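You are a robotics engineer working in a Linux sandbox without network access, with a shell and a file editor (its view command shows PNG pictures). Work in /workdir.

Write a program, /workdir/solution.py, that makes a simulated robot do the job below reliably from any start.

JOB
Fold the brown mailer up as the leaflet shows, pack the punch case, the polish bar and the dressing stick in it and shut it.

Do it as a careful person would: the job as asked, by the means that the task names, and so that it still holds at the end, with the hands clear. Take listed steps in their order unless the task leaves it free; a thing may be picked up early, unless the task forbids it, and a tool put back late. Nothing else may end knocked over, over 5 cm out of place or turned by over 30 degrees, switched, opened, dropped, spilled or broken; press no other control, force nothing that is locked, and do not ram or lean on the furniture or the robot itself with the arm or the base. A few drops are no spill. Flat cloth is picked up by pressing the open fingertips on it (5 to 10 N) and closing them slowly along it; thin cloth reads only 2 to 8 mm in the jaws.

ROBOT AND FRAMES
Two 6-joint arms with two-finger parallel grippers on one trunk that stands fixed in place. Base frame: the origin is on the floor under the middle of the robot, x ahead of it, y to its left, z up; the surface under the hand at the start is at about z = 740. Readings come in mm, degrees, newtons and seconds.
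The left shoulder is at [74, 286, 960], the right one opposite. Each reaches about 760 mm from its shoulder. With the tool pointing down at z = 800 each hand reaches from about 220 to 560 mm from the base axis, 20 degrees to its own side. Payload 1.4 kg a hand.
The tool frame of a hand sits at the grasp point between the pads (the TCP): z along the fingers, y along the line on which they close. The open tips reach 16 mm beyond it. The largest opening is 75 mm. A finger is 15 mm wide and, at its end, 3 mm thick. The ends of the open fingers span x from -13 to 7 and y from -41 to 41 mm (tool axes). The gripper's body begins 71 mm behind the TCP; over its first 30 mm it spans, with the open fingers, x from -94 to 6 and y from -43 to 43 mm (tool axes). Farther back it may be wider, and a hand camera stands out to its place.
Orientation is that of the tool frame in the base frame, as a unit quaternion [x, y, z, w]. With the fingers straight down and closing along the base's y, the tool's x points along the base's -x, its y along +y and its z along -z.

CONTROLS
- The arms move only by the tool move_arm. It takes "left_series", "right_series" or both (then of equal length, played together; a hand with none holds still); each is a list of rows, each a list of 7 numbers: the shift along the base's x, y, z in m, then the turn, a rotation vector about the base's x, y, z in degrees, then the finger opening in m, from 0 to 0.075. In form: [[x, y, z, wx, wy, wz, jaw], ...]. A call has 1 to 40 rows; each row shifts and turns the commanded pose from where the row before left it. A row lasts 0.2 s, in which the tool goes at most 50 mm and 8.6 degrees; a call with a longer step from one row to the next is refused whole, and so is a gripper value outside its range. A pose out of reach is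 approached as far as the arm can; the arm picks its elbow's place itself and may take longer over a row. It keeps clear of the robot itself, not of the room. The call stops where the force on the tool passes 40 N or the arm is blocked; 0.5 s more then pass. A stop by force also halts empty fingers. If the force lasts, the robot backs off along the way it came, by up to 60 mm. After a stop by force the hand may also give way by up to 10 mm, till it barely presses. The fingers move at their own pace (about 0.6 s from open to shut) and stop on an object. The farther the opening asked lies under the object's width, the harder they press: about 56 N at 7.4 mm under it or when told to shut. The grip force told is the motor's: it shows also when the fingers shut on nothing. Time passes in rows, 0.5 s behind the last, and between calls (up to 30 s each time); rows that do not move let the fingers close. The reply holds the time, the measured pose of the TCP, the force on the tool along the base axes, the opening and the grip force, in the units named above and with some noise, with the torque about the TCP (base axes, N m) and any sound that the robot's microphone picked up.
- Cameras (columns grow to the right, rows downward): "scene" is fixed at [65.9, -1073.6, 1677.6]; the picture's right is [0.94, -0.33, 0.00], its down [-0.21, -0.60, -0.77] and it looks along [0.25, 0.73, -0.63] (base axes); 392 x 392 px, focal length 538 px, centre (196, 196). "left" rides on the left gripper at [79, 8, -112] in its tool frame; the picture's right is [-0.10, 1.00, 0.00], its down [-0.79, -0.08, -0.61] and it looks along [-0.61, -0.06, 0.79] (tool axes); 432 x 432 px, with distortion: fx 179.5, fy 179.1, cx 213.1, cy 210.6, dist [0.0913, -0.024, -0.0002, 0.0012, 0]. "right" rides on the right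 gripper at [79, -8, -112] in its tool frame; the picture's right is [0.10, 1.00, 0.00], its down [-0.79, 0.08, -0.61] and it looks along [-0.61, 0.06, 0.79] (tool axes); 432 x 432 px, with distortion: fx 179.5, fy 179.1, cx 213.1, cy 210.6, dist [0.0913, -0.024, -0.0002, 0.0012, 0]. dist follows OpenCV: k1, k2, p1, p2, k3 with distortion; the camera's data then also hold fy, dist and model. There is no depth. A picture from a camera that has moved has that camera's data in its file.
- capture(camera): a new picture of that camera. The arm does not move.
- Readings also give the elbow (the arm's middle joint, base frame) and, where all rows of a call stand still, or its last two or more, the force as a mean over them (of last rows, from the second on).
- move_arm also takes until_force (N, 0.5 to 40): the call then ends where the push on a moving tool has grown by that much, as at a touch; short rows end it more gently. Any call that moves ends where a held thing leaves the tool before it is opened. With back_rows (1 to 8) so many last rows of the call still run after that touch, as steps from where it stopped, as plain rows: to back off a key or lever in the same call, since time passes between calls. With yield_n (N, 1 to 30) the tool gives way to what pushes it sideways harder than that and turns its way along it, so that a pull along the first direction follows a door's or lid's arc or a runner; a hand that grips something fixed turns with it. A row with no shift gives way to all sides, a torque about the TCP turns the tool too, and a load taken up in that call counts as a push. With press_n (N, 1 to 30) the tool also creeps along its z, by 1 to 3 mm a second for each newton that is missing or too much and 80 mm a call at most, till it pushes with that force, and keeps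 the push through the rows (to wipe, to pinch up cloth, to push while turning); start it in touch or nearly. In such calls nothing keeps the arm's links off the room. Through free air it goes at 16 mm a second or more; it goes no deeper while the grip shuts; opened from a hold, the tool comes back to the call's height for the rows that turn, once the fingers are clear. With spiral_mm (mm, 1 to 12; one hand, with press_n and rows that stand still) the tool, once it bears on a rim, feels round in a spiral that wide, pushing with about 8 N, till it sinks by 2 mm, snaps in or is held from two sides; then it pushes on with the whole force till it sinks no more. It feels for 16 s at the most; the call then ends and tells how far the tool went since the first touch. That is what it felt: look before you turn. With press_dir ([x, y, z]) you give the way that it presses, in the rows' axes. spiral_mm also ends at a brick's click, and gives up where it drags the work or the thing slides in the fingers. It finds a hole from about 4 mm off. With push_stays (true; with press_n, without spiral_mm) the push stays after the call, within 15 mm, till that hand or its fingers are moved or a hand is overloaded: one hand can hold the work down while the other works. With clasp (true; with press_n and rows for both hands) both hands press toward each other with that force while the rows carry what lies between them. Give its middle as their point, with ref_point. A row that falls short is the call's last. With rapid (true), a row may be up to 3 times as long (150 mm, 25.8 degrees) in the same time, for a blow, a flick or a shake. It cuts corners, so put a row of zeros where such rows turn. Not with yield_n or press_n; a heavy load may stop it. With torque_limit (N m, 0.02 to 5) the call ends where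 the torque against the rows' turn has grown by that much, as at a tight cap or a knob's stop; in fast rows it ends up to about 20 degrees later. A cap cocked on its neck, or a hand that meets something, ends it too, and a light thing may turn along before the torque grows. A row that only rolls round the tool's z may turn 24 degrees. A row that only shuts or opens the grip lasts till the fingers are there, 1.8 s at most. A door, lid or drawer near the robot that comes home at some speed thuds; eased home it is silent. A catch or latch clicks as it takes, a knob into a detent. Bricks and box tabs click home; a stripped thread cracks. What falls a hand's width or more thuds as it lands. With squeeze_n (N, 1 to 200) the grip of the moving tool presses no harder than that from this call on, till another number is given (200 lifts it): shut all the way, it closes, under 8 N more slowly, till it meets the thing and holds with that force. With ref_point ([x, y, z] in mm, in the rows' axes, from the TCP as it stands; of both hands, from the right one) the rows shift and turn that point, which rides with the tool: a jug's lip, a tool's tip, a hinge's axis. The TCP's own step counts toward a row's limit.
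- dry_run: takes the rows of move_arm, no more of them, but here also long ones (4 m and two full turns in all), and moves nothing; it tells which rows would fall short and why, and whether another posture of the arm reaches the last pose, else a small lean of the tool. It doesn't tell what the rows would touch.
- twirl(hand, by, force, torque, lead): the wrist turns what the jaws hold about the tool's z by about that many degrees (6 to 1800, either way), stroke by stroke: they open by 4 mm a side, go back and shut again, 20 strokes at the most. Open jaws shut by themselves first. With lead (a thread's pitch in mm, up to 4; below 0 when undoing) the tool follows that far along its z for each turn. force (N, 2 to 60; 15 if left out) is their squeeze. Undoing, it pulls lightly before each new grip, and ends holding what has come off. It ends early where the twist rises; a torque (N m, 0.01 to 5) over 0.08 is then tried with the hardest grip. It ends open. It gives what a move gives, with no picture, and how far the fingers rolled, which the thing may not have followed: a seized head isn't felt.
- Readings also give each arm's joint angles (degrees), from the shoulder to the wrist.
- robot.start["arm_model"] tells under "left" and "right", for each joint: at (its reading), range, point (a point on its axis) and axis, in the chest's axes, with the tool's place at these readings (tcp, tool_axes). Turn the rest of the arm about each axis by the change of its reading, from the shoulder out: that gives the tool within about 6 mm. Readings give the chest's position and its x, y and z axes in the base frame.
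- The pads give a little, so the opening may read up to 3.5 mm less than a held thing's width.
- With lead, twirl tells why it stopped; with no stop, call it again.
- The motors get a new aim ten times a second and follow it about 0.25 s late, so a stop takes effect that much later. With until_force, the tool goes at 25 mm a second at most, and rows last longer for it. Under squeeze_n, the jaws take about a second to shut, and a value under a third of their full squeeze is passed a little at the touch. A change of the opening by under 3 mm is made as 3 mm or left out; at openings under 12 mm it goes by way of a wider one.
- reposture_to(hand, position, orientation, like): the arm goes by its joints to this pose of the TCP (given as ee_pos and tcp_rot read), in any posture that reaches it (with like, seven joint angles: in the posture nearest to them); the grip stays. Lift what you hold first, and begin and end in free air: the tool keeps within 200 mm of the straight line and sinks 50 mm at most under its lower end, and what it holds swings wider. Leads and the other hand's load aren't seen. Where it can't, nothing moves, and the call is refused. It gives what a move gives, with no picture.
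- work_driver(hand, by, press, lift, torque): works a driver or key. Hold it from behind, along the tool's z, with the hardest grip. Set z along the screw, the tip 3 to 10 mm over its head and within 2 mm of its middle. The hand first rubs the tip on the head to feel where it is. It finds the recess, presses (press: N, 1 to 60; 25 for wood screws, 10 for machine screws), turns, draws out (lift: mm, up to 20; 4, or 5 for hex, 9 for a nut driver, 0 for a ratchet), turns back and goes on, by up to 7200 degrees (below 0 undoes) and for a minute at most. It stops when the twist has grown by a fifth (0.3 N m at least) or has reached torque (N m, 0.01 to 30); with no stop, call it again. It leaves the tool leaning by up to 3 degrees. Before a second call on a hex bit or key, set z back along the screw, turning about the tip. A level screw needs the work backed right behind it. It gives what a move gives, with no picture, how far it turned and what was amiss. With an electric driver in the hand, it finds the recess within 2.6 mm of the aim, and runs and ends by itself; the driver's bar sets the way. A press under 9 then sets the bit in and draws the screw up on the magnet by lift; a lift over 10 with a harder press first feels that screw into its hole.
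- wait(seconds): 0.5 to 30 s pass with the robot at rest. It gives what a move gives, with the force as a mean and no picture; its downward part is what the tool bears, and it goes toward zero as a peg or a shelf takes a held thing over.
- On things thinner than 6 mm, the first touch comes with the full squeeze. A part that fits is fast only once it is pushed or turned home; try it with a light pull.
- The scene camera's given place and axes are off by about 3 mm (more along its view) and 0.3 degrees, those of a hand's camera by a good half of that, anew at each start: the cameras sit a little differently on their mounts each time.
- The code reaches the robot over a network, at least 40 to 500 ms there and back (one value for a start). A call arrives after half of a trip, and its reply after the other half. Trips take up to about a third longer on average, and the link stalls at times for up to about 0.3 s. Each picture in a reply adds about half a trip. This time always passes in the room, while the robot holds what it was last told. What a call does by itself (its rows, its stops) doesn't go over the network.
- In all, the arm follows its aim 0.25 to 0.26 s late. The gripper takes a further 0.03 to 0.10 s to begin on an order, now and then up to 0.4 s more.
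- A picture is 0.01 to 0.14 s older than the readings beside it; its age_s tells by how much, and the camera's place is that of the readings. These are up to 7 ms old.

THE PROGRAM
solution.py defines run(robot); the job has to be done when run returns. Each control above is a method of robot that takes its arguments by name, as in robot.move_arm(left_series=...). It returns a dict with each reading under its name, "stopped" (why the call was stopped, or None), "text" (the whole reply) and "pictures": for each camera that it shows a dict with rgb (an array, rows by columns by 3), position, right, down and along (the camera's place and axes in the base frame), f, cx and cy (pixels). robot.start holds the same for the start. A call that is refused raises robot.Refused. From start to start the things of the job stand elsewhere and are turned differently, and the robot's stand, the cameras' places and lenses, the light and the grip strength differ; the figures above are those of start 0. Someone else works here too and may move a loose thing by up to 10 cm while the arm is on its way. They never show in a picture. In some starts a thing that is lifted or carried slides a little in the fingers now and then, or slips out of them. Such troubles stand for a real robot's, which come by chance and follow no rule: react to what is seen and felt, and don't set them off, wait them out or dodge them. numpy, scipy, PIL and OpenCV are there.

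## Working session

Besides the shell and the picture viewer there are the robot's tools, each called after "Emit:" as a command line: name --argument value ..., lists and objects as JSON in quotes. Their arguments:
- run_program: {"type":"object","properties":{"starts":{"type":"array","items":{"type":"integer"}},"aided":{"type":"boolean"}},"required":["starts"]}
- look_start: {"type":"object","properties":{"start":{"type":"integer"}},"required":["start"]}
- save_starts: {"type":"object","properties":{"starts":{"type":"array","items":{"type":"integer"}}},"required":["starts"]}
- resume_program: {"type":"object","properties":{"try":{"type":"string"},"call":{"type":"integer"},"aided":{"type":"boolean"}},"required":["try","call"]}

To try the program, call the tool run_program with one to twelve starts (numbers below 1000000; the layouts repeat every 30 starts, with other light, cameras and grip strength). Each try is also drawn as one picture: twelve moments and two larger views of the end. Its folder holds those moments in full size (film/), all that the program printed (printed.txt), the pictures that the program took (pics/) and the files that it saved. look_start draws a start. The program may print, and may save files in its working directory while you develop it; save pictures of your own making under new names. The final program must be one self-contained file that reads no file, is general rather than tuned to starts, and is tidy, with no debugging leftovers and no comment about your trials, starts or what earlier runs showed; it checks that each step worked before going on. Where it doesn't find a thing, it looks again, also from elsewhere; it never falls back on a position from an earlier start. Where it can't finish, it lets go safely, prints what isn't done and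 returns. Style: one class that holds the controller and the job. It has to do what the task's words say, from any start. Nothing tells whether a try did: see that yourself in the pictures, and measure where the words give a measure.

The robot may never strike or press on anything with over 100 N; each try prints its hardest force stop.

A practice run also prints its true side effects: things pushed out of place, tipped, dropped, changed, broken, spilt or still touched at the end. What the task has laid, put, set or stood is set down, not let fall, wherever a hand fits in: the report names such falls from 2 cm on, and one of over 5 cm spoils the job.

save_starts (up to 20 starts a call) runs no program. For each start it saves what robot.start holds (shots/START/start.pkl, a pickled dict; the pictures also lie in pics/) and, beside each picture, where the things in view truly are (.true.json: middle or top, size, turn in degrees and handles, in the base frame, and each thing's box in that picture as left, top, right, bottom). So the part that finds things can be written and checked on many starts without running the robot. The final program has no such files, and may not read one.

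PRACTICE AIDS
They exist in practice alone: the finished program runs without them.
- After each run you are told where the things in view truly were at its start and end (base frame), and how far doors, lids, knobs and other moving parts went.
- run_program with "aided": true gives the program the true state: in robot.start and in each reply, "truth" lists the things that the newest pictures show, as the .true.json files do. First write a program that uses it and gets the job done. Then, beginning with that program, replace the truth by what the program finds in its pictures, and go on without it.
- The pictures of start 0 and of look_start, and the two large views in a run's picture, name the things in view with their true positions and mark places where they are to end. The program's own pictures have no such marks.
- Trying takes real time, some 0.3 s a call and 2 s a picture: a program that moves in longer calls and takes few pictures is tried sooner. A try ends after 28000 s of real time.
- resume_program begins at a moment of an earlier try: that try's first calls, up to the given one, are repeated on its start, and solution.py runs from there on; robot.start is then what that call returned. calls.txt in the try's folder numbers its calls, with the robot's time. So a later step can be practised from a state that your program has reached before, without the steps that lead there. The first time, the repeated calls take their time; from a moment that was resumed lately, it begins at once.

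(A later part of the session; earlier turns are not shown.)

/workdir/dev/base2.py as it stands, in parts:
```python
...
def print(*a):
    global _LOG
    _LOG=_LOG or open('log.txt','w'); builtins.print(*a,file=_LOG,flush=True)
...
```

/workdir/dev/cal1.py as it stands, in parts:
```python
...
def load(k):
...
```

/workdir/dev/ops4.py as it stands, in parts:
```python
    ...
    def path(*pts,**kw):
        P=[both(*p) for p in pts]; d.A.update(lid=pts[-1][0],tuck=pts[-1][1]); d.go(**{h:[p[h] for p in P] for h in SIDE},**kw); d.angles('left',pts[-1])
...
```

```bash
cd /workdir; cat dev/ops.py dev/ops2.py dev/ops3.py
```

```text
MOCK=False
def drag(d,h,x,y,yaw,spot=(0,0)):
    s=SIDE[h]
    if MOCK: return track(d,{'brown mailer':{'centre':[x,y,741],'yaw':yaw-90}})
    for it in range(3):
        Mn=d.M.T@rz(yaw); cn=d.M.T@(np.array([x,y,740.])-d.c)
        if np.linalg.norm(cn)<4 and abs(vr(Mn)[2])<1.5: break
        R=rz(-s*30); p=np.array([*spot,0.]); f=(0,0,16)
        d.go(**{h:at(p+[0,0,30],R,75,f)},quiet=True); d.go(**{h:at(p+[0,0,2],R,75,f)},v=10,quiet=True)
        e=cn/(np.linalg.norm(cn)+1); push=[(np.array([0,0,-8])+e*4.5,f)]
        d.go(**{h:[at(p+[0,0,2],R,75,f,[([0,0,-8],f)]),at(p+[0,0,2],R,75,f,push),at(cn+Mn@p+[0,0,2],Mn@R,75,f,push,(0,0,0.2*np.tanh(vr(Mn)[2]/2)))]},v=10,w=3)
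        d.go(**{h:[at(cn+Mn@p+[0,0,2],Mn@R,75,f),at(cn+Mn@p+[0,0,30],Mn@R,75,f)]},v=10,w=3,quiet=True)
        track(d,d.angles(h,'drag'))
def pinch(d,h,H,az,L,top,tilt=0,roll=90,g=3,look=(),flat=True,keep=False,sq=10,fa=16):
    """hinge point H; the panel points along rz(az)@(-x)"""
    A=rz(az); sy=-np.sign(roll); jaw=min(75,L-g+6.5); fx=7 if tilt*roll>0 else -9 if tilt*roll<0 else -1
    F=(fx,sy*jaw/2,16); B=rx(tilt)@rz(roll); H=np.array([*H,0.])+A@[-g,0,0]
    P=lambda z,a,j=None,far=0,near=0:at(H+[0,0,z],A@ry(a)@B,j,F,[([0,0,-far],(fx,sy*(jaw/2+1),16)),([0,0,-near],(fx,-sy*(jaw/2+1),16))])
    go=lambda p,**k:d.go(**{h:p},**k)
    go(P(30,-2.6,jaw),quiet=True); go(P(8,-2.6),v=15,quiet=True); d.settle(h,quiet=None)
    go([P(0,-2.6),P(0,-2.6,far=fa,near=1)],v=4,hold=1,quiet=True)
    go([P(0,b,max(0,jaw-25),far=fa) for b in np.linspace(-2.6,1,15)[1:]]+[P(0,b,far=fa,near=-1) for b in (2,4,7)],n=1,squeeze_n=sq); a0=7
    for a in (*look,top):
        go([P(0,b,far=fa-2,near=-2) for b in np.linspace(a0,a,int((a-a0)/5)+2)[1:]]); d.angles(h,a); a0=a
    if keep: return P
    go(P(3,top,75),hold=2,quiet=True,squeeze_n=200); track(d,d.angles(h,'free'))
    return P
def hold(d,h,x,y,N=14,lean=35):
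    s=SIDE[h]; R=rx(-s*lean)@rz(-s*60); f=(7,0,16)
    d.go(**{h:at([x,y,110],R,0,f)},quiet=True); d.go(**{h:at([x,y,10],R,0,f)},v=20,quiet=True)
    d.go(**{h:[at([x,y,2],R,0,f),at([x,y,2],R,0,f,[([0,0,-N],f)])]},v=4,hold=1,quiet=True)
    return lambda:d.go(**{h:[at([x,y,2],R,0,f),at([x,y,110],R,0,f)]},quiet=True)
def wingpose(s,th,psi,w,beta,l=62,r=42,j=None,F=0,off=0):
    """grip on the lid wing: back wall th, lid direction psi, wing angle w"""
    Hl=np.array([59,0,1.5])+ry(-th)@[72.7,0,0]; A=ry(-psi); Wg=A@rx(s*w)
    p=Hl+A@[l,s*87.3,0]+Wg@[0,s*r,off]
    R=Wg@rz(-s*beta)@rx(-s*90)
    n=ry(-th)@[0,0,1]; Mb=0.0052*(0.4*th+8); Ml=0.0048*(0.4*abs(th-psi)+8)*np.clip((th-psi)/13,-1,1); Fv=F*n*(Mb+Ml)/0.0727
    return at(p,R,j,(-1,0,16),[(Fv,(-1,0,16))],M=np.cross((Hl-p)/1000,Fv)+F*np.array([0,Ml,0]))
def side_wall(d,h,crease=True,fin=200,seq2=([(30,25,44),(55,28,46),(75,30,48)],[(90,35,51),(95,48,54)],[(95,60,56),(95,72,58)],[(92,84,58),(90,90,58)]),lb=10):
    s=SIDE[h]
    if crease:
        d.go(**{h:at([0,s*215,120],np.eye(3),75)},quiet=True)
        P=pinch(d,h,(0,s*178.2),-s*90,71.1,35,5*s,roll=90*s)
        d.go(**{h:[P(15,25),P(50,0)]},quiet=True)
    un=lambda a:np.array([0,s*np.cos(np.radians(a)),np.sin(np.radians(a))])
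    def pt(a,b,c,r=50): return np.array([0,s*98,1.5])+73.3*un(a)+6.9*un(a+b)+r*un(a+b+c)-1.5*un(a+b+c+90)
    def B(p,t,j,F=(0,0,0)): f=(0,-s*j/2,16); return at(p,ry(-lb)@rx(-s*t),j,f,[(np.array(F),f)])
    M=0.1; go=lambda p,**k:d.go(**{h:p},**k)
    go([B([0,s*270,60],50,0),B([0,s*262,8],50,0)],quiet=True); go(B([0,s*238,5],50,0),v=8,quiet=True)
    seq=[(3,2,18),(15,5,20),(30,7,22),(45,8,22),(65,8,22),(80,8,22)]
    go([B(pt(*q,r=r)-4*un(sum(q)+90),50,0,un(sum(q)+90)*M/0.12) for q,r in zip(seq,np.linspace(55,44,6))],v=12,quiet=True); d.angles(h,'up')
    def pin(b,c,r,a=88,zA=35):
        p=pt(a,b,c,r); dw=abs(p[1]-s*101); dz=np.clip(p[2]-zA,0,np.sqrt(max(75**2-dw**2,0)))
        return B(p,np.degrees(np.arctan2(dz,dw)),np.hypot(dz,dw),un(a+b+c+90)*M/0.05*[1,0,1]+un(a+b+c)*2*[1,0,1])
    go(B(pt(80,8,22,44)-2*un(200),50,75,un(200)*1.2),hold=2,quiet=True)
    for part in seq2:
        r=go([pin(*q) for q in part],n=3,squeeze_n=fin); d.angles(h,part[-1])
    r=go((None,None,0),hold=3); d.angles(h,'sq')
def park(s): return at([-40,s*290,190],rx(-s*10))
HAND={1:'left',-1:'right'}
def back_off(d,h,dist,j=None):
    p,R=d.want[h]; return (p-dist*R[:,2],R,j,np.zeros(6))
def holder(d,s,x,y,N=14,R=None):
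    h=HAND[s]; R=rx(-s*35)@rz(-s*70) if R is None else R; f=(7,0,16); up=lambda z:at([x,y,z],R,0,f)
    d.travel(**{h:up(115)}); d.go(**{h:up(10)},v=20,quiet=True)
    d.go(**{h:[up(2),at([x,y,2],R,0,f,[([0,0,-N],f)])]},v=4,hold=1,quiet=True)
    return lambda:d.go(**{h:[up(2),up(115)]},quiet=True)
def back_wall(d,top=152):
    th=58
    d.travel(right=[at([-20,-117,140],rz(0),75),at([90,-117,90],rz(90),75)],left=park(1))
    P=pinch(d,'right',(59,-117),180,69.5,th+1,0,roll=-90,g=-1,keep=True); d.A['bw']=th
    M=lambda t:0.0052*(0.4*t+8)
    def W(t,j=None,out=0,m=0): return face('lbe',{'bw':t,'lbe':np.interp(t,[58,80,105,135],[5,0,0,-9])},(112+0.44*out,131+0.9*out),63,-1,j,M=(0,-m,0))
    d.travel(left=W(th,36,out=32)); d.go(left=W(th),v=20); d.go(left=W(th,0),hold=3,squeeze_n=200); d.angles('left','grip')
    d.go(right=P(3,th,75),left=W(th,m=M(th)),hold=2,quiet=True); d.go(right=[P(25,th-5),at([20,-215,130],rx(25)@rz(90),0)],quiet=True); d.angles('left','away')
    a=th
    for b in (90,115,135):
        d.A['bw']=b; d.go(left=[W(t,m=M(t)) for t in np.linspace(a,b,6)[1:]]); d.angles('left',b); a=b
    back_press(d,top,W)
def back_press(d,top,W):
    def Q(t,off=0,F=0,r=62):
        u=ry(-t)@[1,0,0]; n=ry(-t)@[0,0,1]; f=(-1,3,16)
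        return at(np.array([59,-45,1.5])+r*u-(1.5+off)*n,rx(15)@rz(90),0,f,[(F*np.array([-0.1,0,-1]),f)])
    d.travel(right=[at([110,-215,130],rx(20)@rz(90),0),at([70,-45,110],rx(15)@rz(90),0)]); d.go(right=Q(135,12),v=15,quiet=True); track(d,d.angles('left','near')); d.go(right=[Q(135),Q(135,F=7)],v=4,left=W(135),hold=1); d.angles('left','press')
    d.go(left=W(135,36),hold=2); d.go(left=W(135,out=32)); d.angles('left','off'); d.go(left=(d.want['left'][0]+[0,0,70],None),quiet=True)
    for b in (142,148,top):
        d.go(right=Q(b,F=np.interp(b,[135,142,152],[7,12,17])),n=3,hold=1); d.angles('left',b)
    d.go(right=[Q(t,F=np.interp(t,[83,152],[0,7])) for t in np.linspace(top,125,5)]); d.angles('left','back')
    d.go(right=at([135,-45,90],rx(15)@rz(90),0),v=45); track(d,d.angles('left','free')); d.A['bw']=85
    d.travel(right=[at([120,-230,130],rx(20)@rz(90),0),park(-1)],left=park(1)); track(d,d.angles('scene'))
def drag3(d,x,y,yaw,Y=205,N=6,X=0,hy=-45):
    goal=np.array([x,y,740.]); f=(0,0,16)
    def G(s,z,u=0,N=0,Ff=0):
        cn=d.M.T@(goal-d.c); a=vr(d.M.T@rz(yaw))[2]; p0=np.array([X,s*Y,0.]); p=u*cn+rz(u*a)@p0; e=cn+rz(a)@p0-p0
        return at(p+[0,0,z],d.M.T@rx(-s*8)@rz(s*hy),0,f,[(np.array([0,0,-N])+Ff*e/(np.linalg.norm(e)+2),f)])
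    for it in range(3):
        cn=d.M.T@(goal-d.c); a=vr(d.M.T@rz(yaw))[2]
        if np.linalg.norm(cn)<8 and abs(a)<2.5: break
        both=lambda fn,**k:d.go(**{HAND[s]:fn(s) for s in (1,-1)},quiet=True,**k)
        if it==0: d.travel(**{HAND[s]:G(s,110) for s in (1,-1)})
        both(lambda s:G(s,14)); both(lambda s:[G(s,2),G(s,2,N=N)],n=3)
        n=int((np.linalg.norm(cn)+abs(a)*3.6)/10)+2
        both(lambda s:[G(s,2,u,N,0.55*N) for u in np.linspace(0,1,n)]+[G(s,2,1,N,0.55*N)]*2+[G(s,2,1,N/2,0.27*N),G(s,2,1),G(s,14,1),G(s,30,1)],n=1)
        track(d,{'brown mailer':{'centre':[x,y,741],'yaw':yaw-90}} if MOCK else d.angles('scene','drag'))
    d.go(**{h:(d.want[h][0]+[0,0,90],None) for h in SIDE},quiet=True)
def front_wall(d,top=152,y=-68):
    d.travel(right=at([-97,y,110],rz(-90),75),left=at([20,110,130],rx(-25),0))
    P=pinch(d,'right',(-59,y),0,72.5,30,0,roll=-90)
    d.go(right=[P(12,b) for b in (20,5)],quiet=True)
    def H(t,r,off=0,Fr=0,Ft=0,dep=9,j=75,Fz=0):
        u=ry(t)@[-1,0,0]; n=ry(t)@[0,0,1]; f=(-1,-j/2,16-dep)
        return at(np.array([-59,y,1.5])+r*u+(off-1.5)*n,rz(-90),j,f,[(Ft*n-Fr*u+[0,0,-Fz],f)])
    M=lambda t:0.0052*(0.4*t+8)
    d.go(right=H(11,80),v=10,quiet=True); free=holder(d,1,28,-5,20,rx(-38))
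    d.settle('right'); d.go(right=H(11,72.5,Fr=4),v=4,hold=1); d.angles('left','hook')
    a=11
    for b in (30,60,85):
        d.A['fw']=b; d.go(right=[H(t,72.5,Fr=np.interp(t,[40,80],[4,0]),Ft=M(t)/0.0725,dep=np.interp(t,[60,85],[9,14]),j=np.interp(t,[60,85],[75,28])) for t in np.linspace(a,b,6)[1:]]); a=b
    for b in (110,135):
        d.A['fw']=b; d.go(right=[H(t,59,Ft=M(t)/0.059,dep=0,j=28) for t in np.linspace(a,b,5)[1:]]); a=b
    d.go(right=H(137,59,Ft=1,Fz=7,dep=0,j=28),n=3); free(); track(d,d.angles('left','free'))
    for b,F in ((145,11),(top,16)):
        d.go(right=H(b,59,Ft=1,Fz=F,dep=0,j=28),n=3,hold=1)
    d.go(right=[H(t,59,Fz=np.interp(t,[83,152],[0,7]),dep=0,j=28) for t in np.linspace(top,125,5)])
    d.go(right=[H(t,59,dep=0,j=28) for t in (110,95,85)],v=30,quiet=True)
    d.go(right=H(85,130,dep=0,j=28),quiet=True); d.A.update(fw=83,lfe=-10,rfe=-10); track(d,d.angles('left','done'))
def WM(t): return 0.0052*(0.4*t+8)+np.interp(t,[137,143,155],[0,0.25,0.5])
def back_wall(d,top=148):
    th=58
    d.travel(right=[at([-20,-117,140],rz(0),75),at([90,-117,90],rz(90),75)],left=park(1))
    for it in range(3):
        P=pinch(d,'right',(59,-117),180,69.5,th+1,3,roll=-90,g=-1,keep=True,sq=14,fa=20); d.A['bw']=th
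        if MOCK or d.last['right_gripper_width']>58: break
        d.go(right=P(3,th,75),hold=2,quiet=True); d.go(right=P(30,0),quiet=True); track(d,d.angles('right','again'))
    def W(t,j=None,out=0,m=0,N=0):
        F=m/0.118
        return face('lbe',{'bw':t,'lbe':np.interp(t,[58,80,105,135,145,155],[5,0,0,-9,-19,-42])},(112+0.44*out,131+0.9*out),63,-1,j,F=(0,0,-F-N),at_=np.array([59*(N-F)/(N+F+1e-9),95,0]))
    d.travel(left=W(th,36,out=32)); d.go(left=W(th),v=20); d.go(left=W(th,0),hold=3,squeeze_n=200); d.angles('left','grip')
    d.go(right=P(3,th,75),left=W(th,m=WM(th),N=2),hold=2,quiet=True); d.go(right=[P(25,th-5),at([20,-215,130],rx(25)@rz(90),0)],quiet=True); d.angles('left','away')
    a=th
    for b in (90,115,135,143,148,top):
        d.A['bw']=b; d.go(left=[W(t,m=WM(t),N=np.interp(t,[135,145],[2,5])) for t in np.linspace(a,b,6)[1:]],hold=1); d.angles('left',b); a=b
    def B(t,j=None,out=0): return face('lbe',{'bw':t,'lbe':np.interp(t,[85,135,145,155],[0,-9,-19,-42])},(112+0.44*out,131+0.9*out),63,-1,j,F=(0,0,-np.interp(t,[85,148],[0,4])),at_=np.array([0,95,0]))
    d.go(left=[B(t) for t in np.linspace(top,86,8)],hold=1); d.A['bw']=85; d.angles('left','back')
    d.go(left=B(86,36),hold=2); d.go(left=B(86,out=32)); track(d,d.angles('left','off'))
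    d.travel(left=park(1),right=park(-1)); track(d,d.angles('scene')); d.A['bw']=82
def inside_holder(d,s,N=15,x=-12,y=36):
    h=HAND[s]; R=ry(-23)@rx(-s*4); f=(7,0,16); z=-(R@DOWN)[:,2]; p=np.array([x,s*y,2.])
    up=lambda k,N=0:at(p+k*z,R,0,f,[([0,0,-N],f)])
    d.travel(**{h:up(115)}); d.go(**{h:up(8)},v=20,quiet=True); d.go(**{h:[up(0),up(0,N)]},v=4,hold=1,quiet=True)
    return lambda:d.go(**{h:[up(0),up(115)]},quiet=True)
EAR={'b':([-20,45,90,130,155],[(0,35,30),(5,35,35),(22,32,52),(30,30,65),(32,30,70)]),'f':([-20,45,90,155],[(10,25,55),(10,22,58),(8,20,65),(2,22,70)])}
def ear(d,s,w,top=153):
    h=HAND[s]; n=h[0]+w+'e'; sx=1 if w=='b' else -1
    def P(e,F=0,out=0,hh=22):
        lb,lo,yw=(np.interp(e,EAR[w][0],c) for c in np.array(EAR[w][1]).T); R=ry(-lb)@rx(-s*lo)@rz(s*yw); T=R@DOWN
        Rp,t=frame(n,{w+'w':85,n:e}); N=Rp[:,2]; tip=Rp@[sx*(59+hh),s*(95+47),0]+t
        reach=8*abs(T[:,0]@N)+3*abs(T[:,1]@N)
        return at(tip-reach*N-out*T[:,2],R,0,(-1,0,16),[(F*(N+[0,0,-0.6*(e>55)]),(-1,0,16))])
    F=lambda e:0.0015*(0.4*max(e,0)+8)/0.047
    d.travel(**{h:P(-24,out=100,hh=24)}); d.go(**{h:P(-24,hh=24)},v=20,quiet=True); a=-24
    for b in (20,60,100,130,top):
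        d.A[n]=b; d.go(**{h:[P(e,F(e)*(e>-5),hh=np.interp(e,[55,top],[24,13])) for e in np.linspace(a,b,7)[1:]]},hold=b==top); d.angles(HAND[-s],b); a=b
    d.A[n]=85
    for a,b in ((top,120),(120,95)):
        d.go(**{h:[P(e,F(top)*max(0,(e-85)/(top-85)),hh=np.interp(e,[95,top],[9,13])) for e in np.linspace(a,b,5)[1:]]}); d.angles(HAND[-s],b)
    d.go(**{h:[P(72,hh=10),P(72,out=100)]}); track(d,d.angles(HAND[-s],'free'))
def roll(d,s,free,X=8,lb=33,seq2=([(30,25,44),(55,28,46),(75,30,48)],[(90,35,51),(95,48,54)],[(95,60,56),(95,72,58)],[(92,84,58),(90,90,58)]),crease=True):
    h=HAND[s]; k=h[0]; go=lambda p,**kw:d.go(**{h:p},**kw)
    if crease:
        d.travel(**{h:at([-42,s*215,120],ry(-8),75)})
        for it in range(3):
            P=pinch(d,h,(-45,s*178.2),-s*90,71.1,31,10*s,roll=90*s,sq=12,fa=18,keep=True)
            ok=MOCK or d.last[h+'_gripper_width']>58
            go(P(3,31,75),hold=2,quiet=True,squeeze_n=200); go([P(15,22),P(50,0)],quiet=True); track(d,d.angles(h,'free'))
            if ok: break
    un=lambda a:np.array([0,s*np.cos(np.radians(a)),np.sin(np.radians(a))])
    def pt(a,b,c,r=50): return np.array([X,s*98,1.5])+73.3*un(a)+6.9*un(a+b)+r*un(a+b+c)-1.5*un(a+b+c+90)
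    def B(p,t,j,F=(0,0,0),l=lb): f=(4*(l>12),-s*j/2,16); return at(p,rz(s*15*min(1,t/30)*(l-10)/(lb-10))@ry(-l)@rx(-s*t),j,f,[(np.array(F),f)])
    M=0.1
    go([B([X,s*270,60],50,0,l=10),B([X,s*262,8],50,0,l=10)],quiet=True); go(B([X,s*238,5],50,0,l=10),v=8,quiet=True)
    seq=[(3,2,18),(15,5,20),(30,7,22),(45,8,22),(65,8,22),(80,8,22)]
    go([B(pt(*q,r=r)-4*un(sum(q)+90),50,0,un(sum(q)+90)*M/0.12,l) for q,r,l in zip(seq,np.linspace(55,44,6),np.linspace(10,lb,6))],v=12,quiet=True); d.A.update({k+'ow':80,k+'wt':8,k+'iw':22}); d.angles(h,'up')
    def pin(b,c,r,a=88,zA=35):
        p=pt(a,b,c,r); dw=abs(p[1]-s*101); dz=np.clip(p[2]-zA,0,np.sqrt(max(75**2-dw**2,0)))
        return B(p,np.degrees(np.arctan2(dz,dw)),np.hypot(dz,dw),un(a+b+c+90)*M/0.05*[1,0,1]+un(a+b+c)*2*[1,0,1])
    go(B(pt(80,8,22,44)-2*un(200),50,75,un(200)*1.2),hold=2,quiet=True)
    for part in seq2:
        d.A.update({k+'ow':88,k+'wt':part[-1][0],k+'iw':part[-1][1]})
        r=go([pin(*q) for q in part],n=3,squeeze_n=200); d.angles(h,part[-1])
        if part is seq2[0]: free()
    r=go((None,None,0),hold=3); d.angles(h,'sq')
def click(d,s,X=10):
    h=HAND[s]; heard=[]
    def go(p,**kw): r=d.go(**{h:p},**kw); heard.append('click' in r['text'])
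    P=lambda z,j=None,N=0,Ff=0:at([X,s*95,z],ry(-34),j,(-1,0,16),[([0,0,-N],(6,0,-71)),([0,0,-Ff],(-1,0,10))])
    go(P(18),n=2,hold=2,squeeze_n=6,quiet=True); go(P(13,N=3,Ff=3),n=3); d.angles(h,'down')
    for z,N in ((10,9),(8,15),(7,20),(6,25)):
        done=any(heard); go(P(z,N=N,Ff=3),n=3,hold=1); d.angles(h,N)
        if done: break
    if not MOCK and not any(heard): raise RuntimeError('no click')
    go(P(10,N=3),n=3,quiet=True); go(P(10,30,N=3),hold=2,quiet=True,squeeze_n=200); go(back_off(d,h,100),quiet=True); track(d,d.angles(h,'free'))
def upright(d,s,w,th):
    h=HAND[s]; sx=1 if w=='b' else -1; O=np.array([sx*59,s*96,1.5]); lb=33 if w=='b' else 25
    def P(t,j=None,N=0,out=0):
        Q=ry(-sx*(t-78)); R=ry(-lb-sx*0.6*(t-78)); return at(O+Q@[-sx*25,0,47]-out*(R@DOWN)[:,2],R,j,(-1,0,16),[([0,0,-N],(-1,0,16))],M=(0,-sx*0.015*N,0))
    d.travel(**{h:P(th,40,out=60)}); d.go(**{h:P(th)},v=20,quiet=True); d.go(**{h:P(th,0)},hold=4,squeeze_n=12); d.angles(h,'grip')
    d.go(**{h:P(93,N=4)},n=6,hold=1); d.angles(h,'up'); d.go(**{h:P(87)},n=3,quiet=True); d.go(**{h:P(87,40)},hold=2,squeeze_n=200,quiet=True); d.go(**{h:P(87,out=60)},quiet=True); track(d,d.angles(h,'free')); d.A[w+'w']=85
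```

```bash
cd /workdir; cat dev/ops4.py dev/ops5.py; for i in 36 37 38 39 40 41 42 43 44 45; do echo "# e$i"; cat dev/e$i.py; done
```

```text
def pack(d,h,name,x,z,lb,again=True):
    t=ITEMS[name]; s=SIDE[h]; p=d.M.T@(np.array([*t['centre'][:2],740.])-d.c); a=t['yaw']-vr(d.M)[2]; w=t['size'][1]; f=(-15,0,16)
    v=np.array(t['centre'][:2])-[60,300*s]; az=np.degrees(np.arctan2(v[1],v[0]))-vr(d.M)[2]; a=(a+s*45+90)%180-90-s*45
    lean=np.degrees(np.arcsin(max(0,np.hypot(*v)-515)/256)); R=rz(az)@ry(-lean)@rz(a-az)
    G=lambda k,j=None,l=0:at(p+[0,0,k]-[np.cos(np.radians(az))*l,np.sin(np.radians(az))*l,0],R,j,f)
    z0=3+0.5*(w+20)*abs((R@DOWN)[2,1])
    d.travel(**{h:G(70,w+24,40)}); u=d.angles(h).get(name,t)
    if np.hypot(*(np.array(u['centre'][:2])-t['centre'][:2]))>4: ITEMS[name]=u; print('moved',u['centre']); return pack(d,h,name,x,z,lb)
    if lean>6:
        Q=rz(az)@ry(-lean-17); u=rz(az)@[-1,0,0]; L=np.hypot(*v)-490; g=(5,0,16); D=lambda k,l=0,N=0:at(p+[0,0,k]+l*u,Q,0,g,[(np.array([0,0,-N])+0.5*N*u*(l>0),g)])
        d.travel(**{h:D(45)}); d.go(**{h:[D(17),D(17,0,6)]},v=8); d.go(**{h:[D(17,L,6),D(17,L),D(70,L+20)]},v=15); ITEMS[name]=d.angles(h).get(name,{**t,'centre':np.array(t['centre'][:2])*0+[530,270]}); print(ITEMS[name]); return pack(d,h,name,x,z,lb)
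    d.go(**{h:G(25)},quiet=True); d.settle(h,quiet=None); d.go(**{h:G(z0)},v=12,hold=1); d.go(**{h:G(z0,0)},hold=5,squeeze_n=20); d.go(**{h:[G(z0+15),G(110,l=70)]},v=25,hold=2)
    Q=ry(-lb)@rx(-s*12)@rz(-s*90); zax=(Q@DOWN)[:,2]
    P=lambda k,j=None:at(np.array([x,0,z+z0+w/2*np.sin(np.radians(lb))])-k*zax,Q,j,f)
    Q=ry(-lb)@rz(-s*90)@ry(0); zax=(Q@DOWN)[:,2]
    d.travel(**{h:[at([-30,s*280,130],ry(-lb)@rz(-s*50),None,f),at([-50,s*160,120],ry(-lb)@rz(-s*70),None,f),P(115-z)]}); d.go(**{h:P(12)},v=25,quiet=True); d.settle(h,quiet=None); d.go(**{h:P(-1)},v=5,hold=2); d.go(**{h:P(-1,w+10)},hold=4,squeeze_n=200); d.go(**{h:P(110-z)},v=25,quiet=True)
    T=d.angles(h,'packed'); track(d,T); print([(n,d.M.T@(np.array(u['centre'])-d.c),u['yaw'],u['tilt']) for n,u in T.items() if n in ITEMS])
ITEMS={'punch case':{'centre':[620,321],'yaw':93,'size':[125,42]},'polish bar':{'centre':[563,-230],'yaw':148,'size':[110,36]},'dressing stick':{'centre':[361,-318],'yaw':-5,'size':[100,25]}}
TRAY={'fw':89,'bw':89,'lfe':90,'rfe':90,'lbe':90,'rbe':90,**{k+n:90 for k in 'lr' for n in('ow','wt','iw')}}
def tuck_grip(d,s,t=0,l=0,j=None,out=0,m=0):
    az=55*s; o=out*np.array([np.cos(np.radians(az)),np.sin(np.radians(az))])
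    return face('tuck',dict(d.A,tuck=t,lid=l),np.array([287,s*62])+o,az,-s,j,M=(0,-m,0))
def hold_tuck(d,s):
    h=HAND[s]; d.travel(**{h:tuck_grip(d,s,j=40,out=70)}); d.go(**{h:tuck_grip(d,s,out=15)},quiet=True); d.settle(h,quiet=None); d.go(**{h:tuck_grip(d,s)},v=10,quiet=True); d.go(**{h:tuck_grip(d,s,j=0)},hold=4,squeeze_n=200)
def drop_tuck(d,s,t=0,l=0):
    h=HAND[s]; d.go(**{h:tuck_grip(d,s,t,l,j=30)},hold=2,quiet=True); d.go(**{h:tuck_grip(d,s,t,l,out=70)},quiet=True)
def wing(d,s,top=162):
    h=HAND[s]; n=h[0]+'wing'
    def P(e,F=0,out=0):
        R=ry(-np.interp(e,[-15,30,90,162],[-8,3,18,42]))@rx(-s*45)@rz(s*65); T=R@DOWN
        Rp,t=frame(n,dict(d.A,**{n:e})); N=Rp[:,2]; tip=Rp@[198,s*(87.3+50),0]+t
        return at(tip-(8*abs(T[:,0]@N)+3*abs(T[:,1]@N))*N-out*T[:,2],R,0,(-1,0,16),[(F*N,(-1,0,16))])
    F=lambda e:0.0028*(0.4*max(e,0)+8)/0.05
    d.travel(**{h:P(-16,out=60)}); d.go(**{h:P(-16)},v=20,quiet=True); a=-16
    for b in (30,90,130,150,top):
        d.A[n]=b; d.go(**{h:[P(e,F(e)*(e>-5)) for e in np.linspace(a,b,7)[1:]]},hold=b==top); d.angles(h,b); a=b
    d.A[n]=88
    d.go(**{h:[P(e,F(top)*max(0,(e-88)/(top-88))) for e in np.linspace(top,75,8)[1:]]},quiet=True); d.go(**{h:P(75,out=60)},quiet=True); track(d,d.angles(h,'free'))
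def pin(d,n,A,pt,R,Fn=0,Ft=0,off=0):
    Rp,t=frame(n,dict(d.A,**A)); N=Rp[:,2]; T=R@DOWN
    return at(Rp@[*pt,0]+t-(off+8*abs(T[:,0]@N)+3*abs(T[:,1]@N))*N,R,0,(-1,0,16),[(Fn*N+Ft*Rp[:,0],(-1,0,16))])
def shut(d,k=0.0046,bend=True):
    Mt=lambda t:k*min(0.4*t+8,max(0,t-40)); Ml=lambda l:k*min(0.4*l+8,l)
    if bend:
        d.go(right=[tuck_grip(d,-1,t,-2,m=k*(0.4*t+8)) for t in np.linspace(0,80,10)],hold=1); d.angles('left','bent')
        d.go(right=[tuck_grip(d,-1,t,0,m=Mt(t)) for t in (70,55,42)],quiet=True); drop_tuck(d,-1,42); track(d,d.angles('left','free'))
    d.A.update(tuck=40)
    def S(off=0,F=0): return pin(d,'bw',{},(59+50,-30),rz(17)@rx(56)@rz(-35),F,0,off)
    def both(l,t,r=55,oT=0):
        A={'lid':l,'tuck':t}; Fn=Mt(t)/r*1000*(oT==0); m=Ml(l)-Fn*(r+115*np.cos(np.radians(t)))/1000; Ft=m/0.115/np.sin(np.radians(t))
        Rp=frame('tuck',dict(d.A,**A))[0]; F=Fn*Rp[:,2]+Ft*Rp[:,0]
        return dict(left=pin(d,'tuck',A,(246.7+r,-22),ry(-np.interp(l+t,[45,172],[20,40]))@rx(-20)@rz(-90),Fn,Ft,oT),right=S(0,max(0,F[0]+0.3*F[2])))
    def path(*pts,**kw):
        P=[both(*p) for p in pts]; d.A.update(lid=pts[-1][0],tuck=pts[-1][1]); d.go(**{h:[p[h] for p in P] for h in SIDE},**kw); d.angles('left',pts[-1])
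    d.travel(left=[at([-40,160,250],ry(-20)@rx(-25)@rz(-60),0),both(0,40,55,30)['left']],right=[at([110,-200,120],rx(45)@rz(-65),0),S(25)])
    path((0,40,55,2),v=10)
    path((12,50),(18,65),(22,85),n=3)
    path((26,100),(32,114),n=3)
    path((42,115),(52,115),n=3)
    path((58,115,52),(64,113,46),n=3)
    p=d.want['left']; d.go(left=[(p[0]+[-18,0,10],None,None,np.zeros(6)),(p[0]+[-25,10,75],None)],right=S(10)); track(d,d.angles('left','off'))
    def L(l,r=92,F=None,off=0): return pin(d,'lid',{'lid':l},(131.7+r,0),ry(-10)@rx(-20)@rz(-90),F,0,off)
    d.go(left=L(62,F=0,off=20),quiet=True); d.go(left=[L(62,F=1),L(70,F=3),L(80,F=3),L(88,F=3)],n=3); d.angles('left',88); d.go(left=L(91,F=9),n=3,hold=2); d.angles('left','pressed')
    d.go(left=L(90,F=0,off=0),n=3); d.angles('left','eased'); d.go(left=L(90,F=0,off=50)); d.angles('left','free')
    d.travel(left=park(1),right=[at([110,-200,110],rx(45)@rz(-65),0),park(-1)]); d.angles(); d.r.wait(seconds=20); d.angles()
def wall_holder(d,s,N=12):
    h=HAND[s]; R=rx(-s*45); H=lambda z,N=0,y=96:at([-10,s*y,z],R,0,(-1,0,16),[([0,0,-N],(-1,0,16))])
    d.travel(**{h:H(120,y=135)}); d.go(**{h:H(86)},v=15,quiet=True); d.settle(h,quiet=None); d.go(**{h:[H(77),H(77,N)]},v=4,hold=1,quiet=True)
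    return lambda:d.go(**{h:[H(77),H(120,y=135)]},quiet=True)
def shut(d,Y=-25,r2=48,r1=42):
    Mt=lambda t:np.interp(t,[40,79,114],[0,0.25,0.28]); Ml=lambda l:np.interp(l,[0,13,60,90],[0,0.25,0.3,0.4])
    free=wall_holder(d,1)
    d.go(right=[tuck_grip(d,-1,t,-2,m=0.25*min(1,t/14)) for t in np.linspace(0,80,10)],hold=1); d.angles('left','bent')
    d.go(right=[tuck_grip(d,-1,t,0,m=Mt(t)) for t in (70,55,42)],quiet=True); drop_tuck(d,-1,42); d.angles('left','free'); d.A.update(tuck=40)
    O=np.array([59,Y,74.2]); un=lambda a:np.array([-np.sin(np.radians(a)),0,np.cos(np.radians(a))])
    def ends(l,t): X=O+115*un(l); return X-r1*un(l)+1.5*un(l-90),X+r2*un(l+t)+1.5*un(l+t-90)
    def pin(l,t,lean,off=0):
        Fn=Mt(t)/r2*1000; Ft=(Ml(l)-Fn*(r2+115*np.cos(np.radians(t)))/1000)/0.115/np.sin(np.radians(t)); f=(-1,37.5,16)
        return at(ends(l,t)[1]+(off+0.1*max(0,20-l))*un(l+t-90),ry(-lean)@rx(max(0,20-0.7*l))@rz(90),75,f,[(Fn*un(l+t+90)+Ft*un(l+t),f)])
    def fork(l,t,under=0,Fr=4):
        P1,P2=ends(l,t); v=P1-P2; w=np.linalg.norm(v); c=(P1+P2)/2; u=(c-O)/np.linalg.norm(c-O); f=(-1,0,16)
        return at(c,ry(-np.degrees(np.arctan2(v[2],v[0])))@rz(90),w-under,f,[(np.array([-u[2],0,u[0]])*Ml(l)/np.linalg.norm(c-O)*1000-Fr*u,f)])
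    def lid(l,lean,F=None,off=0):
        f=(-1,-37.5,16); F=Ml(l)/(115-r1)*1000 if F is None else F
        return at(ends(l,90)[0]+off*un(l-90),ry(-lean)@rz(90),75,f,[(F*un(l+90),f)])
    def go(P,l,t,**k): d.A.update(lid=l,tuck=t); d.go(right=P,**k); d.angles('left',(l,t))
    d.travel(right=[at([-20,-140,260],ry(-20)@rx(25)@rz(50),75),pin(0,40,18,30)]); go(pin(0,40,18,2),0,40,v=10)
    go([pin(7,50,15),pin(14,59,10),pin(26,64,2),pin(33,74,-4)],33,74,n=3)
    go([fork(36,85),fork(40,100,2)],40,100,n=3,squeeze_n=10)
    go([fork(44,114,6)],44,114,n=3,hold=2)
    go([fork(52,114,6),fork(58,114,6)],58,114,n=3)
    go([fork(64,114,6),fork(68,114,6)],68,114,n=3)
    go([lid(70,30)],70,100,n=4,squeeze_n=200)
    go([lid(80,15,6),lid(88,5,7)],88,92,n=3)
    go(lid(90,5,12),90,90,n=3,hold=2)
    go(lid(90,5,0),90,90,n=3); go(lid(90,5,0,50),90,90); free()
    d.travel(left=park(1),right=park(-1)); d.angles(); d.r.wait(seconds=20); d.angles()
# e36
def run(robot):
    d=Dev(robot); track(d,d.angles('right')); d.A={'fw':83,'lfe':-7,'rfe':-7}
    back_wall(d,153)
    drag3(d,390,0,0,X=-15,Y=215,hy=25); d.travel(left=park(1),right=park(-1)); d.angles()
    for s in (1,-1):
        free=inside_holder(d,-s)
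        ear(d,s,'b'); ear(d,s,'f'); d.travel(**{HAND[s]:park(s)}); free(); d.travel(**{HAND[-s]:park(-s)}); track(d,d.angles())
# e37
def run(robot):
    d=Dev(robot,c=(391,0),yaw=0); track(d,d.angles()); d.A={'fw':78,'bw':77,'lfe':85,'rfe':85,'lbe':85,'rbe':85}
    for s in (-1,1):
        free=inside_holder(d,-s,N=10,x=-12,y=38)
        def off(): free(); d.travel(**{HAND[-s]:park(-s)})
        roll(d,s,off); click(d,s); d.travel(**{HAND[s]:park(s)}); track(d,d.angles())
# e38
def run(robot):
    d=Dev(robot,c=(391,0),yaw=0); track(d,d.angles()); d.A={'fw':83,'bw':80,'lfe':-7,'rfe':-7}
    for s in (1,-1):
        free=inside_holder(d,-s)
        ear(d,s,'b'); ear(d,s,'f'); d.travel(**{HAND[s]:park(s)}); free(); d.travel(**{HAND[-s]:park(-s)}); track(d,d.angles())
# e39
def run(robot):
    d=Dev(robot,c=(391,0),yaw=0); track(d,d.angles()); d.A={'fw':80,'bw':75,'lfe':85,'rfe':85,'lbe':85,'rbe':85}
    upright(d,-1,'b',75); upright(d,-1,'f',80); d.travel(right=park(-1)); track(d,d.angles())
    for s in (-1,1):
        free=inside_holder(d,-s,N=10,x=-12,y=38)
        def off(): free(); d.travel(**{HAND[-s]:park(-s)})
        roll(d,s,off)
        if not MOCK and d.last[HAND[s]+'_gripper_width']>11: return
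        click(d,s); d.travel(**{HAND[s]:park(s)}); track(d,d.angles())
# e40
def run(robot):
    d=Dev(robot,c=(391,3),yaw=-1); track(d,d.angles()); d.A={'fw':84,'bw':82,'lfe':85,'rfe':85,'lbe':85,'rbe':85}
    for s in (-1,1):
        free=inside_holder(d,-s,N=10,x=-12,y=38)
        def off(): free(); d.travel(**{HAND[-s]:park(-s)})
        roll(d,s,off)
        click(d,s); d.travel(**{HAND[s]:park(s)}); track(d,d.angles())
# e41
def run(robot):
    d=Dev(robot,c=(386,4),yaw=0); track(d,d.angles()); d.A={'fw':87,'bw':87,'lfe':85,'rfe':90,'lbe':85,'rbe':90,'row':90,'rwt':90,'riw':90}
    s=1; free=inside_holder(d,-s,N=10,x=-12,y=38)
    def off(): free(); d.travel(**{HAND[-s]:park(-s)})
    roll(d,s,off); click(d,s); d.A=dict(TRAY)
    d.travel(left=park(1)); track(d,d.angles())
    pack(d,'left',ITEMS['punch case'],12,3,13); d.travel(left=[at([-40,160,140],ry(-13)@rz(-60)),park(1)])
    pack(d,'right',ITEMS['polish bar'],12,20,13); d.travel(right=at([-40,-160,140],ry(-13)@rz(60)))
    pack(d,'right',ITEMS['dressing stick'],12,37,13); d.travel(right=[at([-40,-160,140],ry(-13)@rz(60)),park(-1)]); d.angles()
# e42
def run(robot):
    d=Dev(robot,c=(385,6),yaw=0); track(d,d.angles()); d.A=dict(TRAY)
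    pack(d,'left','punch case',12,3,13); d.travel(left=[at([-40,160,140],ry(-13)@rz(-60)),park(1)])
    pack(d,'right','polish bar',12,20,13); d.travel(right=at([-40,-160,140],ry(-13)@rz(60)))
    pack(d,'right','dressing stick',12,37,13); d.travel(right=[at([-40,-160,140],ry(-13)@rz(60)),park(-1)]); track(d,d.angles())
    hold_tuck(d,1); wing(d,-1); d.travel(right=park(-1)); d.angles()
    hold_tuck(d,-1); drop_tuck(d,1); wing(d,1); d.travel(left=park(1)); d.angles()
# e43
def run(robot):
    d=Dev(robot,c=(383,6),yaw=0); track(d,d.angles()); d.A=dict(TRAY,lwing=96,rwing=96); d.jaw['right']=0
    if MOCK: d.want['right']=tuck_grip(d,-1)[:2]
    shut(d)
# e44
def run(robot):
    d=Dev(robot,c=(383,6),yaw=0); track(d,d.angles()); d.A=dict(TRAY,lwing=96,rwing=96); d.jaw['right']=0
    if MOCK: d.want['right']=tuck_grip(d,-1)[:2]
    R=rx(-45); H=lambda z,N=0:at([-10,95,z],R,0,(-1,0,16),[([0,0,-N],(-1,0,16))])
    d.travel(left=at([-10,130,120],R,0)); d.go(left=H(86),v=15); d.settle('left'); d.go(left=[H(77),H(77,12)],v=4,hold=1); d.angles('right','held')
    for l in (0,6,12,18,24,30,36,44,52):
        d.A['lid']=l; d.go(right=tuck_grip(d,-1,0,l),n=2,hold=2); d.angles('left',l)
    for l in (40,20,0,10,20,30):
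        d.A['lid']=l; d.go(right=tuck_grip(d,-1,0,l),n=3,hold=2); d.angles('left',l)
# e45
def run(robot):
    d=Dev(robot,c=(383,6),yaw=0); track(d,d.angles()); d.A=dict(TRAY,lwing=96,rwing=96); d.jaw['right']=0
    if MOCK: d.want['right']=tuck_grip(d,-1)[:2]
    shut(d)
```

```bash
cd /workdir; python3 -c "
import json
T=json.load(open('shots/27/pics/000_scene.true.json')) if __import__('os').path.exists('shots/27/pics/000_scene.true.json') else None
import glob
print(glob.glob('shots/27/*')+glob.glob('shots/27/pics/*'))
for t in (T if isinstance(T,list) else T.get('things',T)): print(t)
" | cut -c1-260; cat lg.sh lc.sh mk.sh; cat dev/cal2.py | head -60; ls runs | tail -3; ls runs/071_start27; tail -3 runs/071_start27/calls.txt | cut -c1-200
```

```text
['shots/27/start.pkl', 'shots/27/pics', 'shots/27/pics/000_scene.png', 'shots/27/pics/000_left.json', 'shots/27/pics/000_left.png', 'shots/27/pics/000_scene.json', 'shots/27/pics/000_scene.true.json', 'shots/27/pics/000_right.true.json', 'shots/27/pics/000_rig
{'name': 'brown mailer', 'centre': [372.0, 45.0, 741.0], 'size': [196.0, 118.0, 3.0], 'yaw': -89.0, 'tilt': 0, 'foot_top_z': [740.0, 743.0], 'box': [210, 205, 307, 280]}
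{'name': 'punch case', 'centre': [620.0, 321.0, 748.0], 'size': [125.0, 42.0, 17.0], 'yaw': 93.0, 'tilt': 0, 'foot_top_z': [740.0, 757.0], 'box': [34, 248, 99, 305]}
{'name': 'brown mailer inside', 'top': [376.0, 45.0, 743.0], 'size': [152.0, 91.0], 'yaw': -89.0}
{'name': 'polish bar', 'centre': [560.0, -230.0, 748.0], 'size': [110.0, 36.0, 17.0], 'yaw': 149.0, 'tilt': 0, 'foot_top_z': [740.0, 757.0], 'box': [222, 139, 257, 167]}
{'name': 'dressing stick', 'centre': [361.0, -315.0, 748.0], 'size': [100.0, 25.0, 17.0], 'yaw': -6.0, 'tilt': 0, 'foot_top_z': [740.0, 757.0], 'box': [306, 148, 349, 169]}
{'name': 'brown mailer right inner wall', 'centre': [376.0, -169.0, 741.0], 'handles': [[377.0, -197.0, 741.0]], 'moves': 'turns', 'axis': [-1.0, -0.02, 0.0], 'pivot': [375.0, -133.0, 741.0], 'now': 0.0, 'shut_open': [90.0, 0.0], 'box': [271, 173, 327, 202]}
{'name': 'brown mailer right wall top', 'centre': [375.0, -130.0, 741.0], 'moves': 'turns', 'axis': [-1.0, -0.02, 0.0], 'pivot': [375.0, -126.0, 741.0], 'now': 0.0, 'shut_open': [90.0, 0.0], 'box': [269, 187, 318, 203]}
{'name': 'brown mailer right outer wall', 'centre': [375.0, -90.0, 741.0], 'moves': 'turns', 'axis': [-1.0, -0.02, 0.0], 'pivot': [374.0, -53.0, 741.0], 'now': -0.0, 'shut_open': [90.0, 0.0], 'box': [254, 188, 319, 222]}
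{'name': 'brown mailer left front ear', 'centre': [276.0, 165.0, 741.0], 'handles': [[280.0, 185.0, 741.0]], 'moves': 'turns', 'axis': [1.0, 0.02, 0.0], 'pivot': [275.0, 138.0, 741.0], 'now': -0.0, 'shut_open': [90.0, 0.0], 'box': [260, 279, 308, 311]}
{'name': 'brown mailer left outer wall', 'centre': [370.0, 180.0, 741.0], 'moves': 'turns', 'axis': [1.0, 0.02, 0.0], 'pivot': [371.0, 143.0, 741.0], 'now': -0.0, 'shut_open': [90.0, 0.0], 'box': [190, 258, 269, 308]}
{'name': 'brown mailer right back ear', 'centre': [469.0, -75.0, 741.0], 'handles': [[465.0, -95.0, 741.0]], 'moves': 'turns', 'axis': [-1.0, -0.02, 0.0], 'pivot': [470.0, -48.0, 741.0], 'now': 0.0, 'shut_open': [90.0, 0.0], 'box': [225, 186, 262, 205]}
{'name': 'brown mailer front wall', 'centre': [277.0, 43.0, 741.0], 'moves': 'turns', 'axis': [-0.02, 1.0, 0.0], 'pivot': [313.0, 44.0, 741.0], 'now': -0.0, 'shut_open': [90.0, 0.0], 'box': [270, 222, 342, 294]}
{'name': 'brown mailer right front ear', 'centre': [280.0, -78.0, 741.0], 'handles': [[285.0, -98.0, 741.0]], 'moves': 'turns', 'axis': [-1.0, -0.02, 0.0], 'pivot': [278.0, -52.0, 741.0], 'now': -0.0, 'shut_open': [90.0, 0.0], 'box': [308, 209, 344, 233]}
{'name': 'brown mailer left wall top', 'centre': [370.0, 220.0, 741.0], 'moves': 'turns', 'axis': [1.0, 0.02, 0.0], 'pivot': [370.0, 216.0, 741.0], 'now': 0.0, 'shut_open': [90.0, 0.0], 'box': [191, 282, 250, 308]}
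{'name': 'brown mailer left inner wall', 'centre': [369.0, 259.0, 741.0], 'handles': [[368.0, 287.0, 741.0]], 'moves': 'turns', 'axis': [1.0, 0.02, 0.0], 'pivot': [369.0, 223.0, 741.0], 'now': 0.0, 'shut_open': [90.0, 0.0], 'box': [170, 284, 249, 338]}
{'name': 'brown mailer left back ear', 'centre': [465.0, 168.0, 741.0], 'handles': [[460.0, 188.0, 741.0]], 'moves': 'turns', 'axis': [1.0, 0.02, 0.0], 'pivot': [467.0, 141.0, 741.0], 'now': 0.0, 'shut_open': [90.0, 0.0], 'box': [171, 244, 210, 274]}
#!/bin/bash
cd /workdir; f=$(ls -d runs/*/ | tail -1); cat ${f}log.txt | tail -${1:-60}; grep -A12 Traceback ${f}printed.txt | tail -6
#!/bin/bash
# compact log: angle changes only
cd /workdir; f=$(ls -d runs/*/ | tail -1); grep -v "^t" ${f}log.txt | tail -${1:-200} | sed 's/^   > //; s/, /,/g' | cut -c1-150 | tr '\n' '|' ; echo; grep -A22 Traceback ${f}printed.txt | tail -4
#!/bin/bash
cd /workdir; cat "$@" > solution.py; python3 -c "import ast;ast.parse(open('solution.py').read())"
from cal1 import *
Ds=pickle.load(open('v/cal1.pkl','rb')); Xs=pickle.load(open('v/cal.pkl','rb'))
# linear model: residual = r0 + Jc (x - x0) + outline + blank pose
def build(terms,pri):
    cols={}; rows=[]
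    def col(n,sd): 
        if n not in cols: cols[n]=(len(cols),sd)
        return cols[n][0]
    for k,D in Ds.items():
        for n,(d,X) in enumerate(zip(D,Xs[k])):
            f=linearise(d); x0=X[0]; r0=f(x0); Jc=np.stack([(f(x0+0.01*e)-r0)/0.01 for e in np.eye(6)],1)
            pic=moved(d['pic'],x0); g=lambda dP:((project(pic,d['Q']+0.01*dP)-project(pic,d['Q']))*d['m']).sum(1)/0.01
            E={}; h=d['h']; cam=np.array(d['pic']['position'])
            for j in range(6):
                tw=Jc@np.r_[np.cross(d['ax'][j],cam-d['pts'][j])*np.pi/180,d['ax'][j]]
                for t,(fn,sd,shared) in terms.items():
                    E[col((t,j) if shared else (t,k,h,j),sd)]=tw*fn(d,j)
                if pri: E[col(('n',k,n,j),pri)]=tw
            for i in range(3):
                E[col(('camp',k,h,i),2)]=Jc[:,:3]@d['R'][:,i]; E[col(('camr',k,h,i),0.2)]=Jc[:,3:]@d['R'][:,i]
                E[col(('basep',k,h,i),PB)]=Jc[:,i]
                e=np.eye(3)[i]; E[col(('baser',k,h,i),PR)]=Jc@np.r_[np.cross(e,cam-d['pts'][0])*np.pi/180,e]
            for i in range(2): E[col(('blank',k,i),0.4)]=g(np.eye(3)[i])
            E[col(('blank',k,2),0.3)]=g(np.cross([0,0,np.pi/180],d['Q']-d['c']))
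            gn=g(d['N'])
            for i in set(d['I']): E[col(('out',i),3)]=gn*(d['I']==i)
            E[col(('px',),1)]=np.ones(len(r0))
            w=1/(0.35*np.sqrt(1+(r0/0.5)**2))*0.5
            rows.append((E,r0-Jc@x0,w,r0))
    H=np.diag([1/sd**2 for _,sd in cols.values()]); b=np.zeros(len(cols))
    for E,r,w,_ in rows:
        ix=list(E); A=np.stack(list(E.values()),1)*w[:,None]; H[np.ix_(ix,ix)]+=A.T@A; b[ix]-=A.T@(r*w)
    x=np.linalg.solve(H,b); sd=np.sqrt(np.diag(np.linalg.inv(H)))
    chi=sum((((r+np.stack(list(E.values()),1)@x[list(E)])*w)**2).sum() for E,r,w,_ in rows); pr=sum((x[i]/s)**2 for i,s in cols.values())
    ev=chi+pr+np.linalg.slogdet(H)[1]+sum(2*np.log(s) for _,s in cols.values())
    print('chi',round(chi),'free',round(sum(((r0*w)**2).sum() for _,_,w,r0 in rows)),'evid',round(ev))
    return {n:(x[i],sd[i]) for n,(i,_) in cols.items()}
def show(S,skip=('n',)):
    G={}
    for n,v in S.items():
        if n[0] not in skip: G.setdefault(n[:-1],[]).append((n[-1],v))
    for n,v in sorted(G.items(),key=lambda t:str(t[0])): v.sort(); print(n,np.array([a for _,(a,b) in v]),'+-',np.array([b for _,(a,b) in v]))
PB=0.01;PR=0.001
T={'off':(lambda d,j:1,1.0,False),'sag':(lambda d,j:d['tau'][j],0.3,False),'lash':(lambda d,j:np.tanh(d['tau'][j]/0.1),0.3,False),'dir':(lambda d,j:d['dq'][j],0.3,False),
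   'gain':(lambda d,j:(d['q'][j]-[0,40,90,40,90,0][j])/57.3,0.5,False)}
if __name__=='__main__':
    for names in (['off'],['off','sag'],['off','lash'],['off','dir'],['off','gain'],list(T)):
        for pri in (0,0.1):
            print(names,pri,end=' '); S=build({n:T[n] for n in names},pri)
    show(S)
069_start27
070_start27
071_start27
calls.txt
film
film.png
log.txt
pics
printed.txt
solution.py
490 816.6 s capture
491 837.7 s wait
492 838.1 s capture
```

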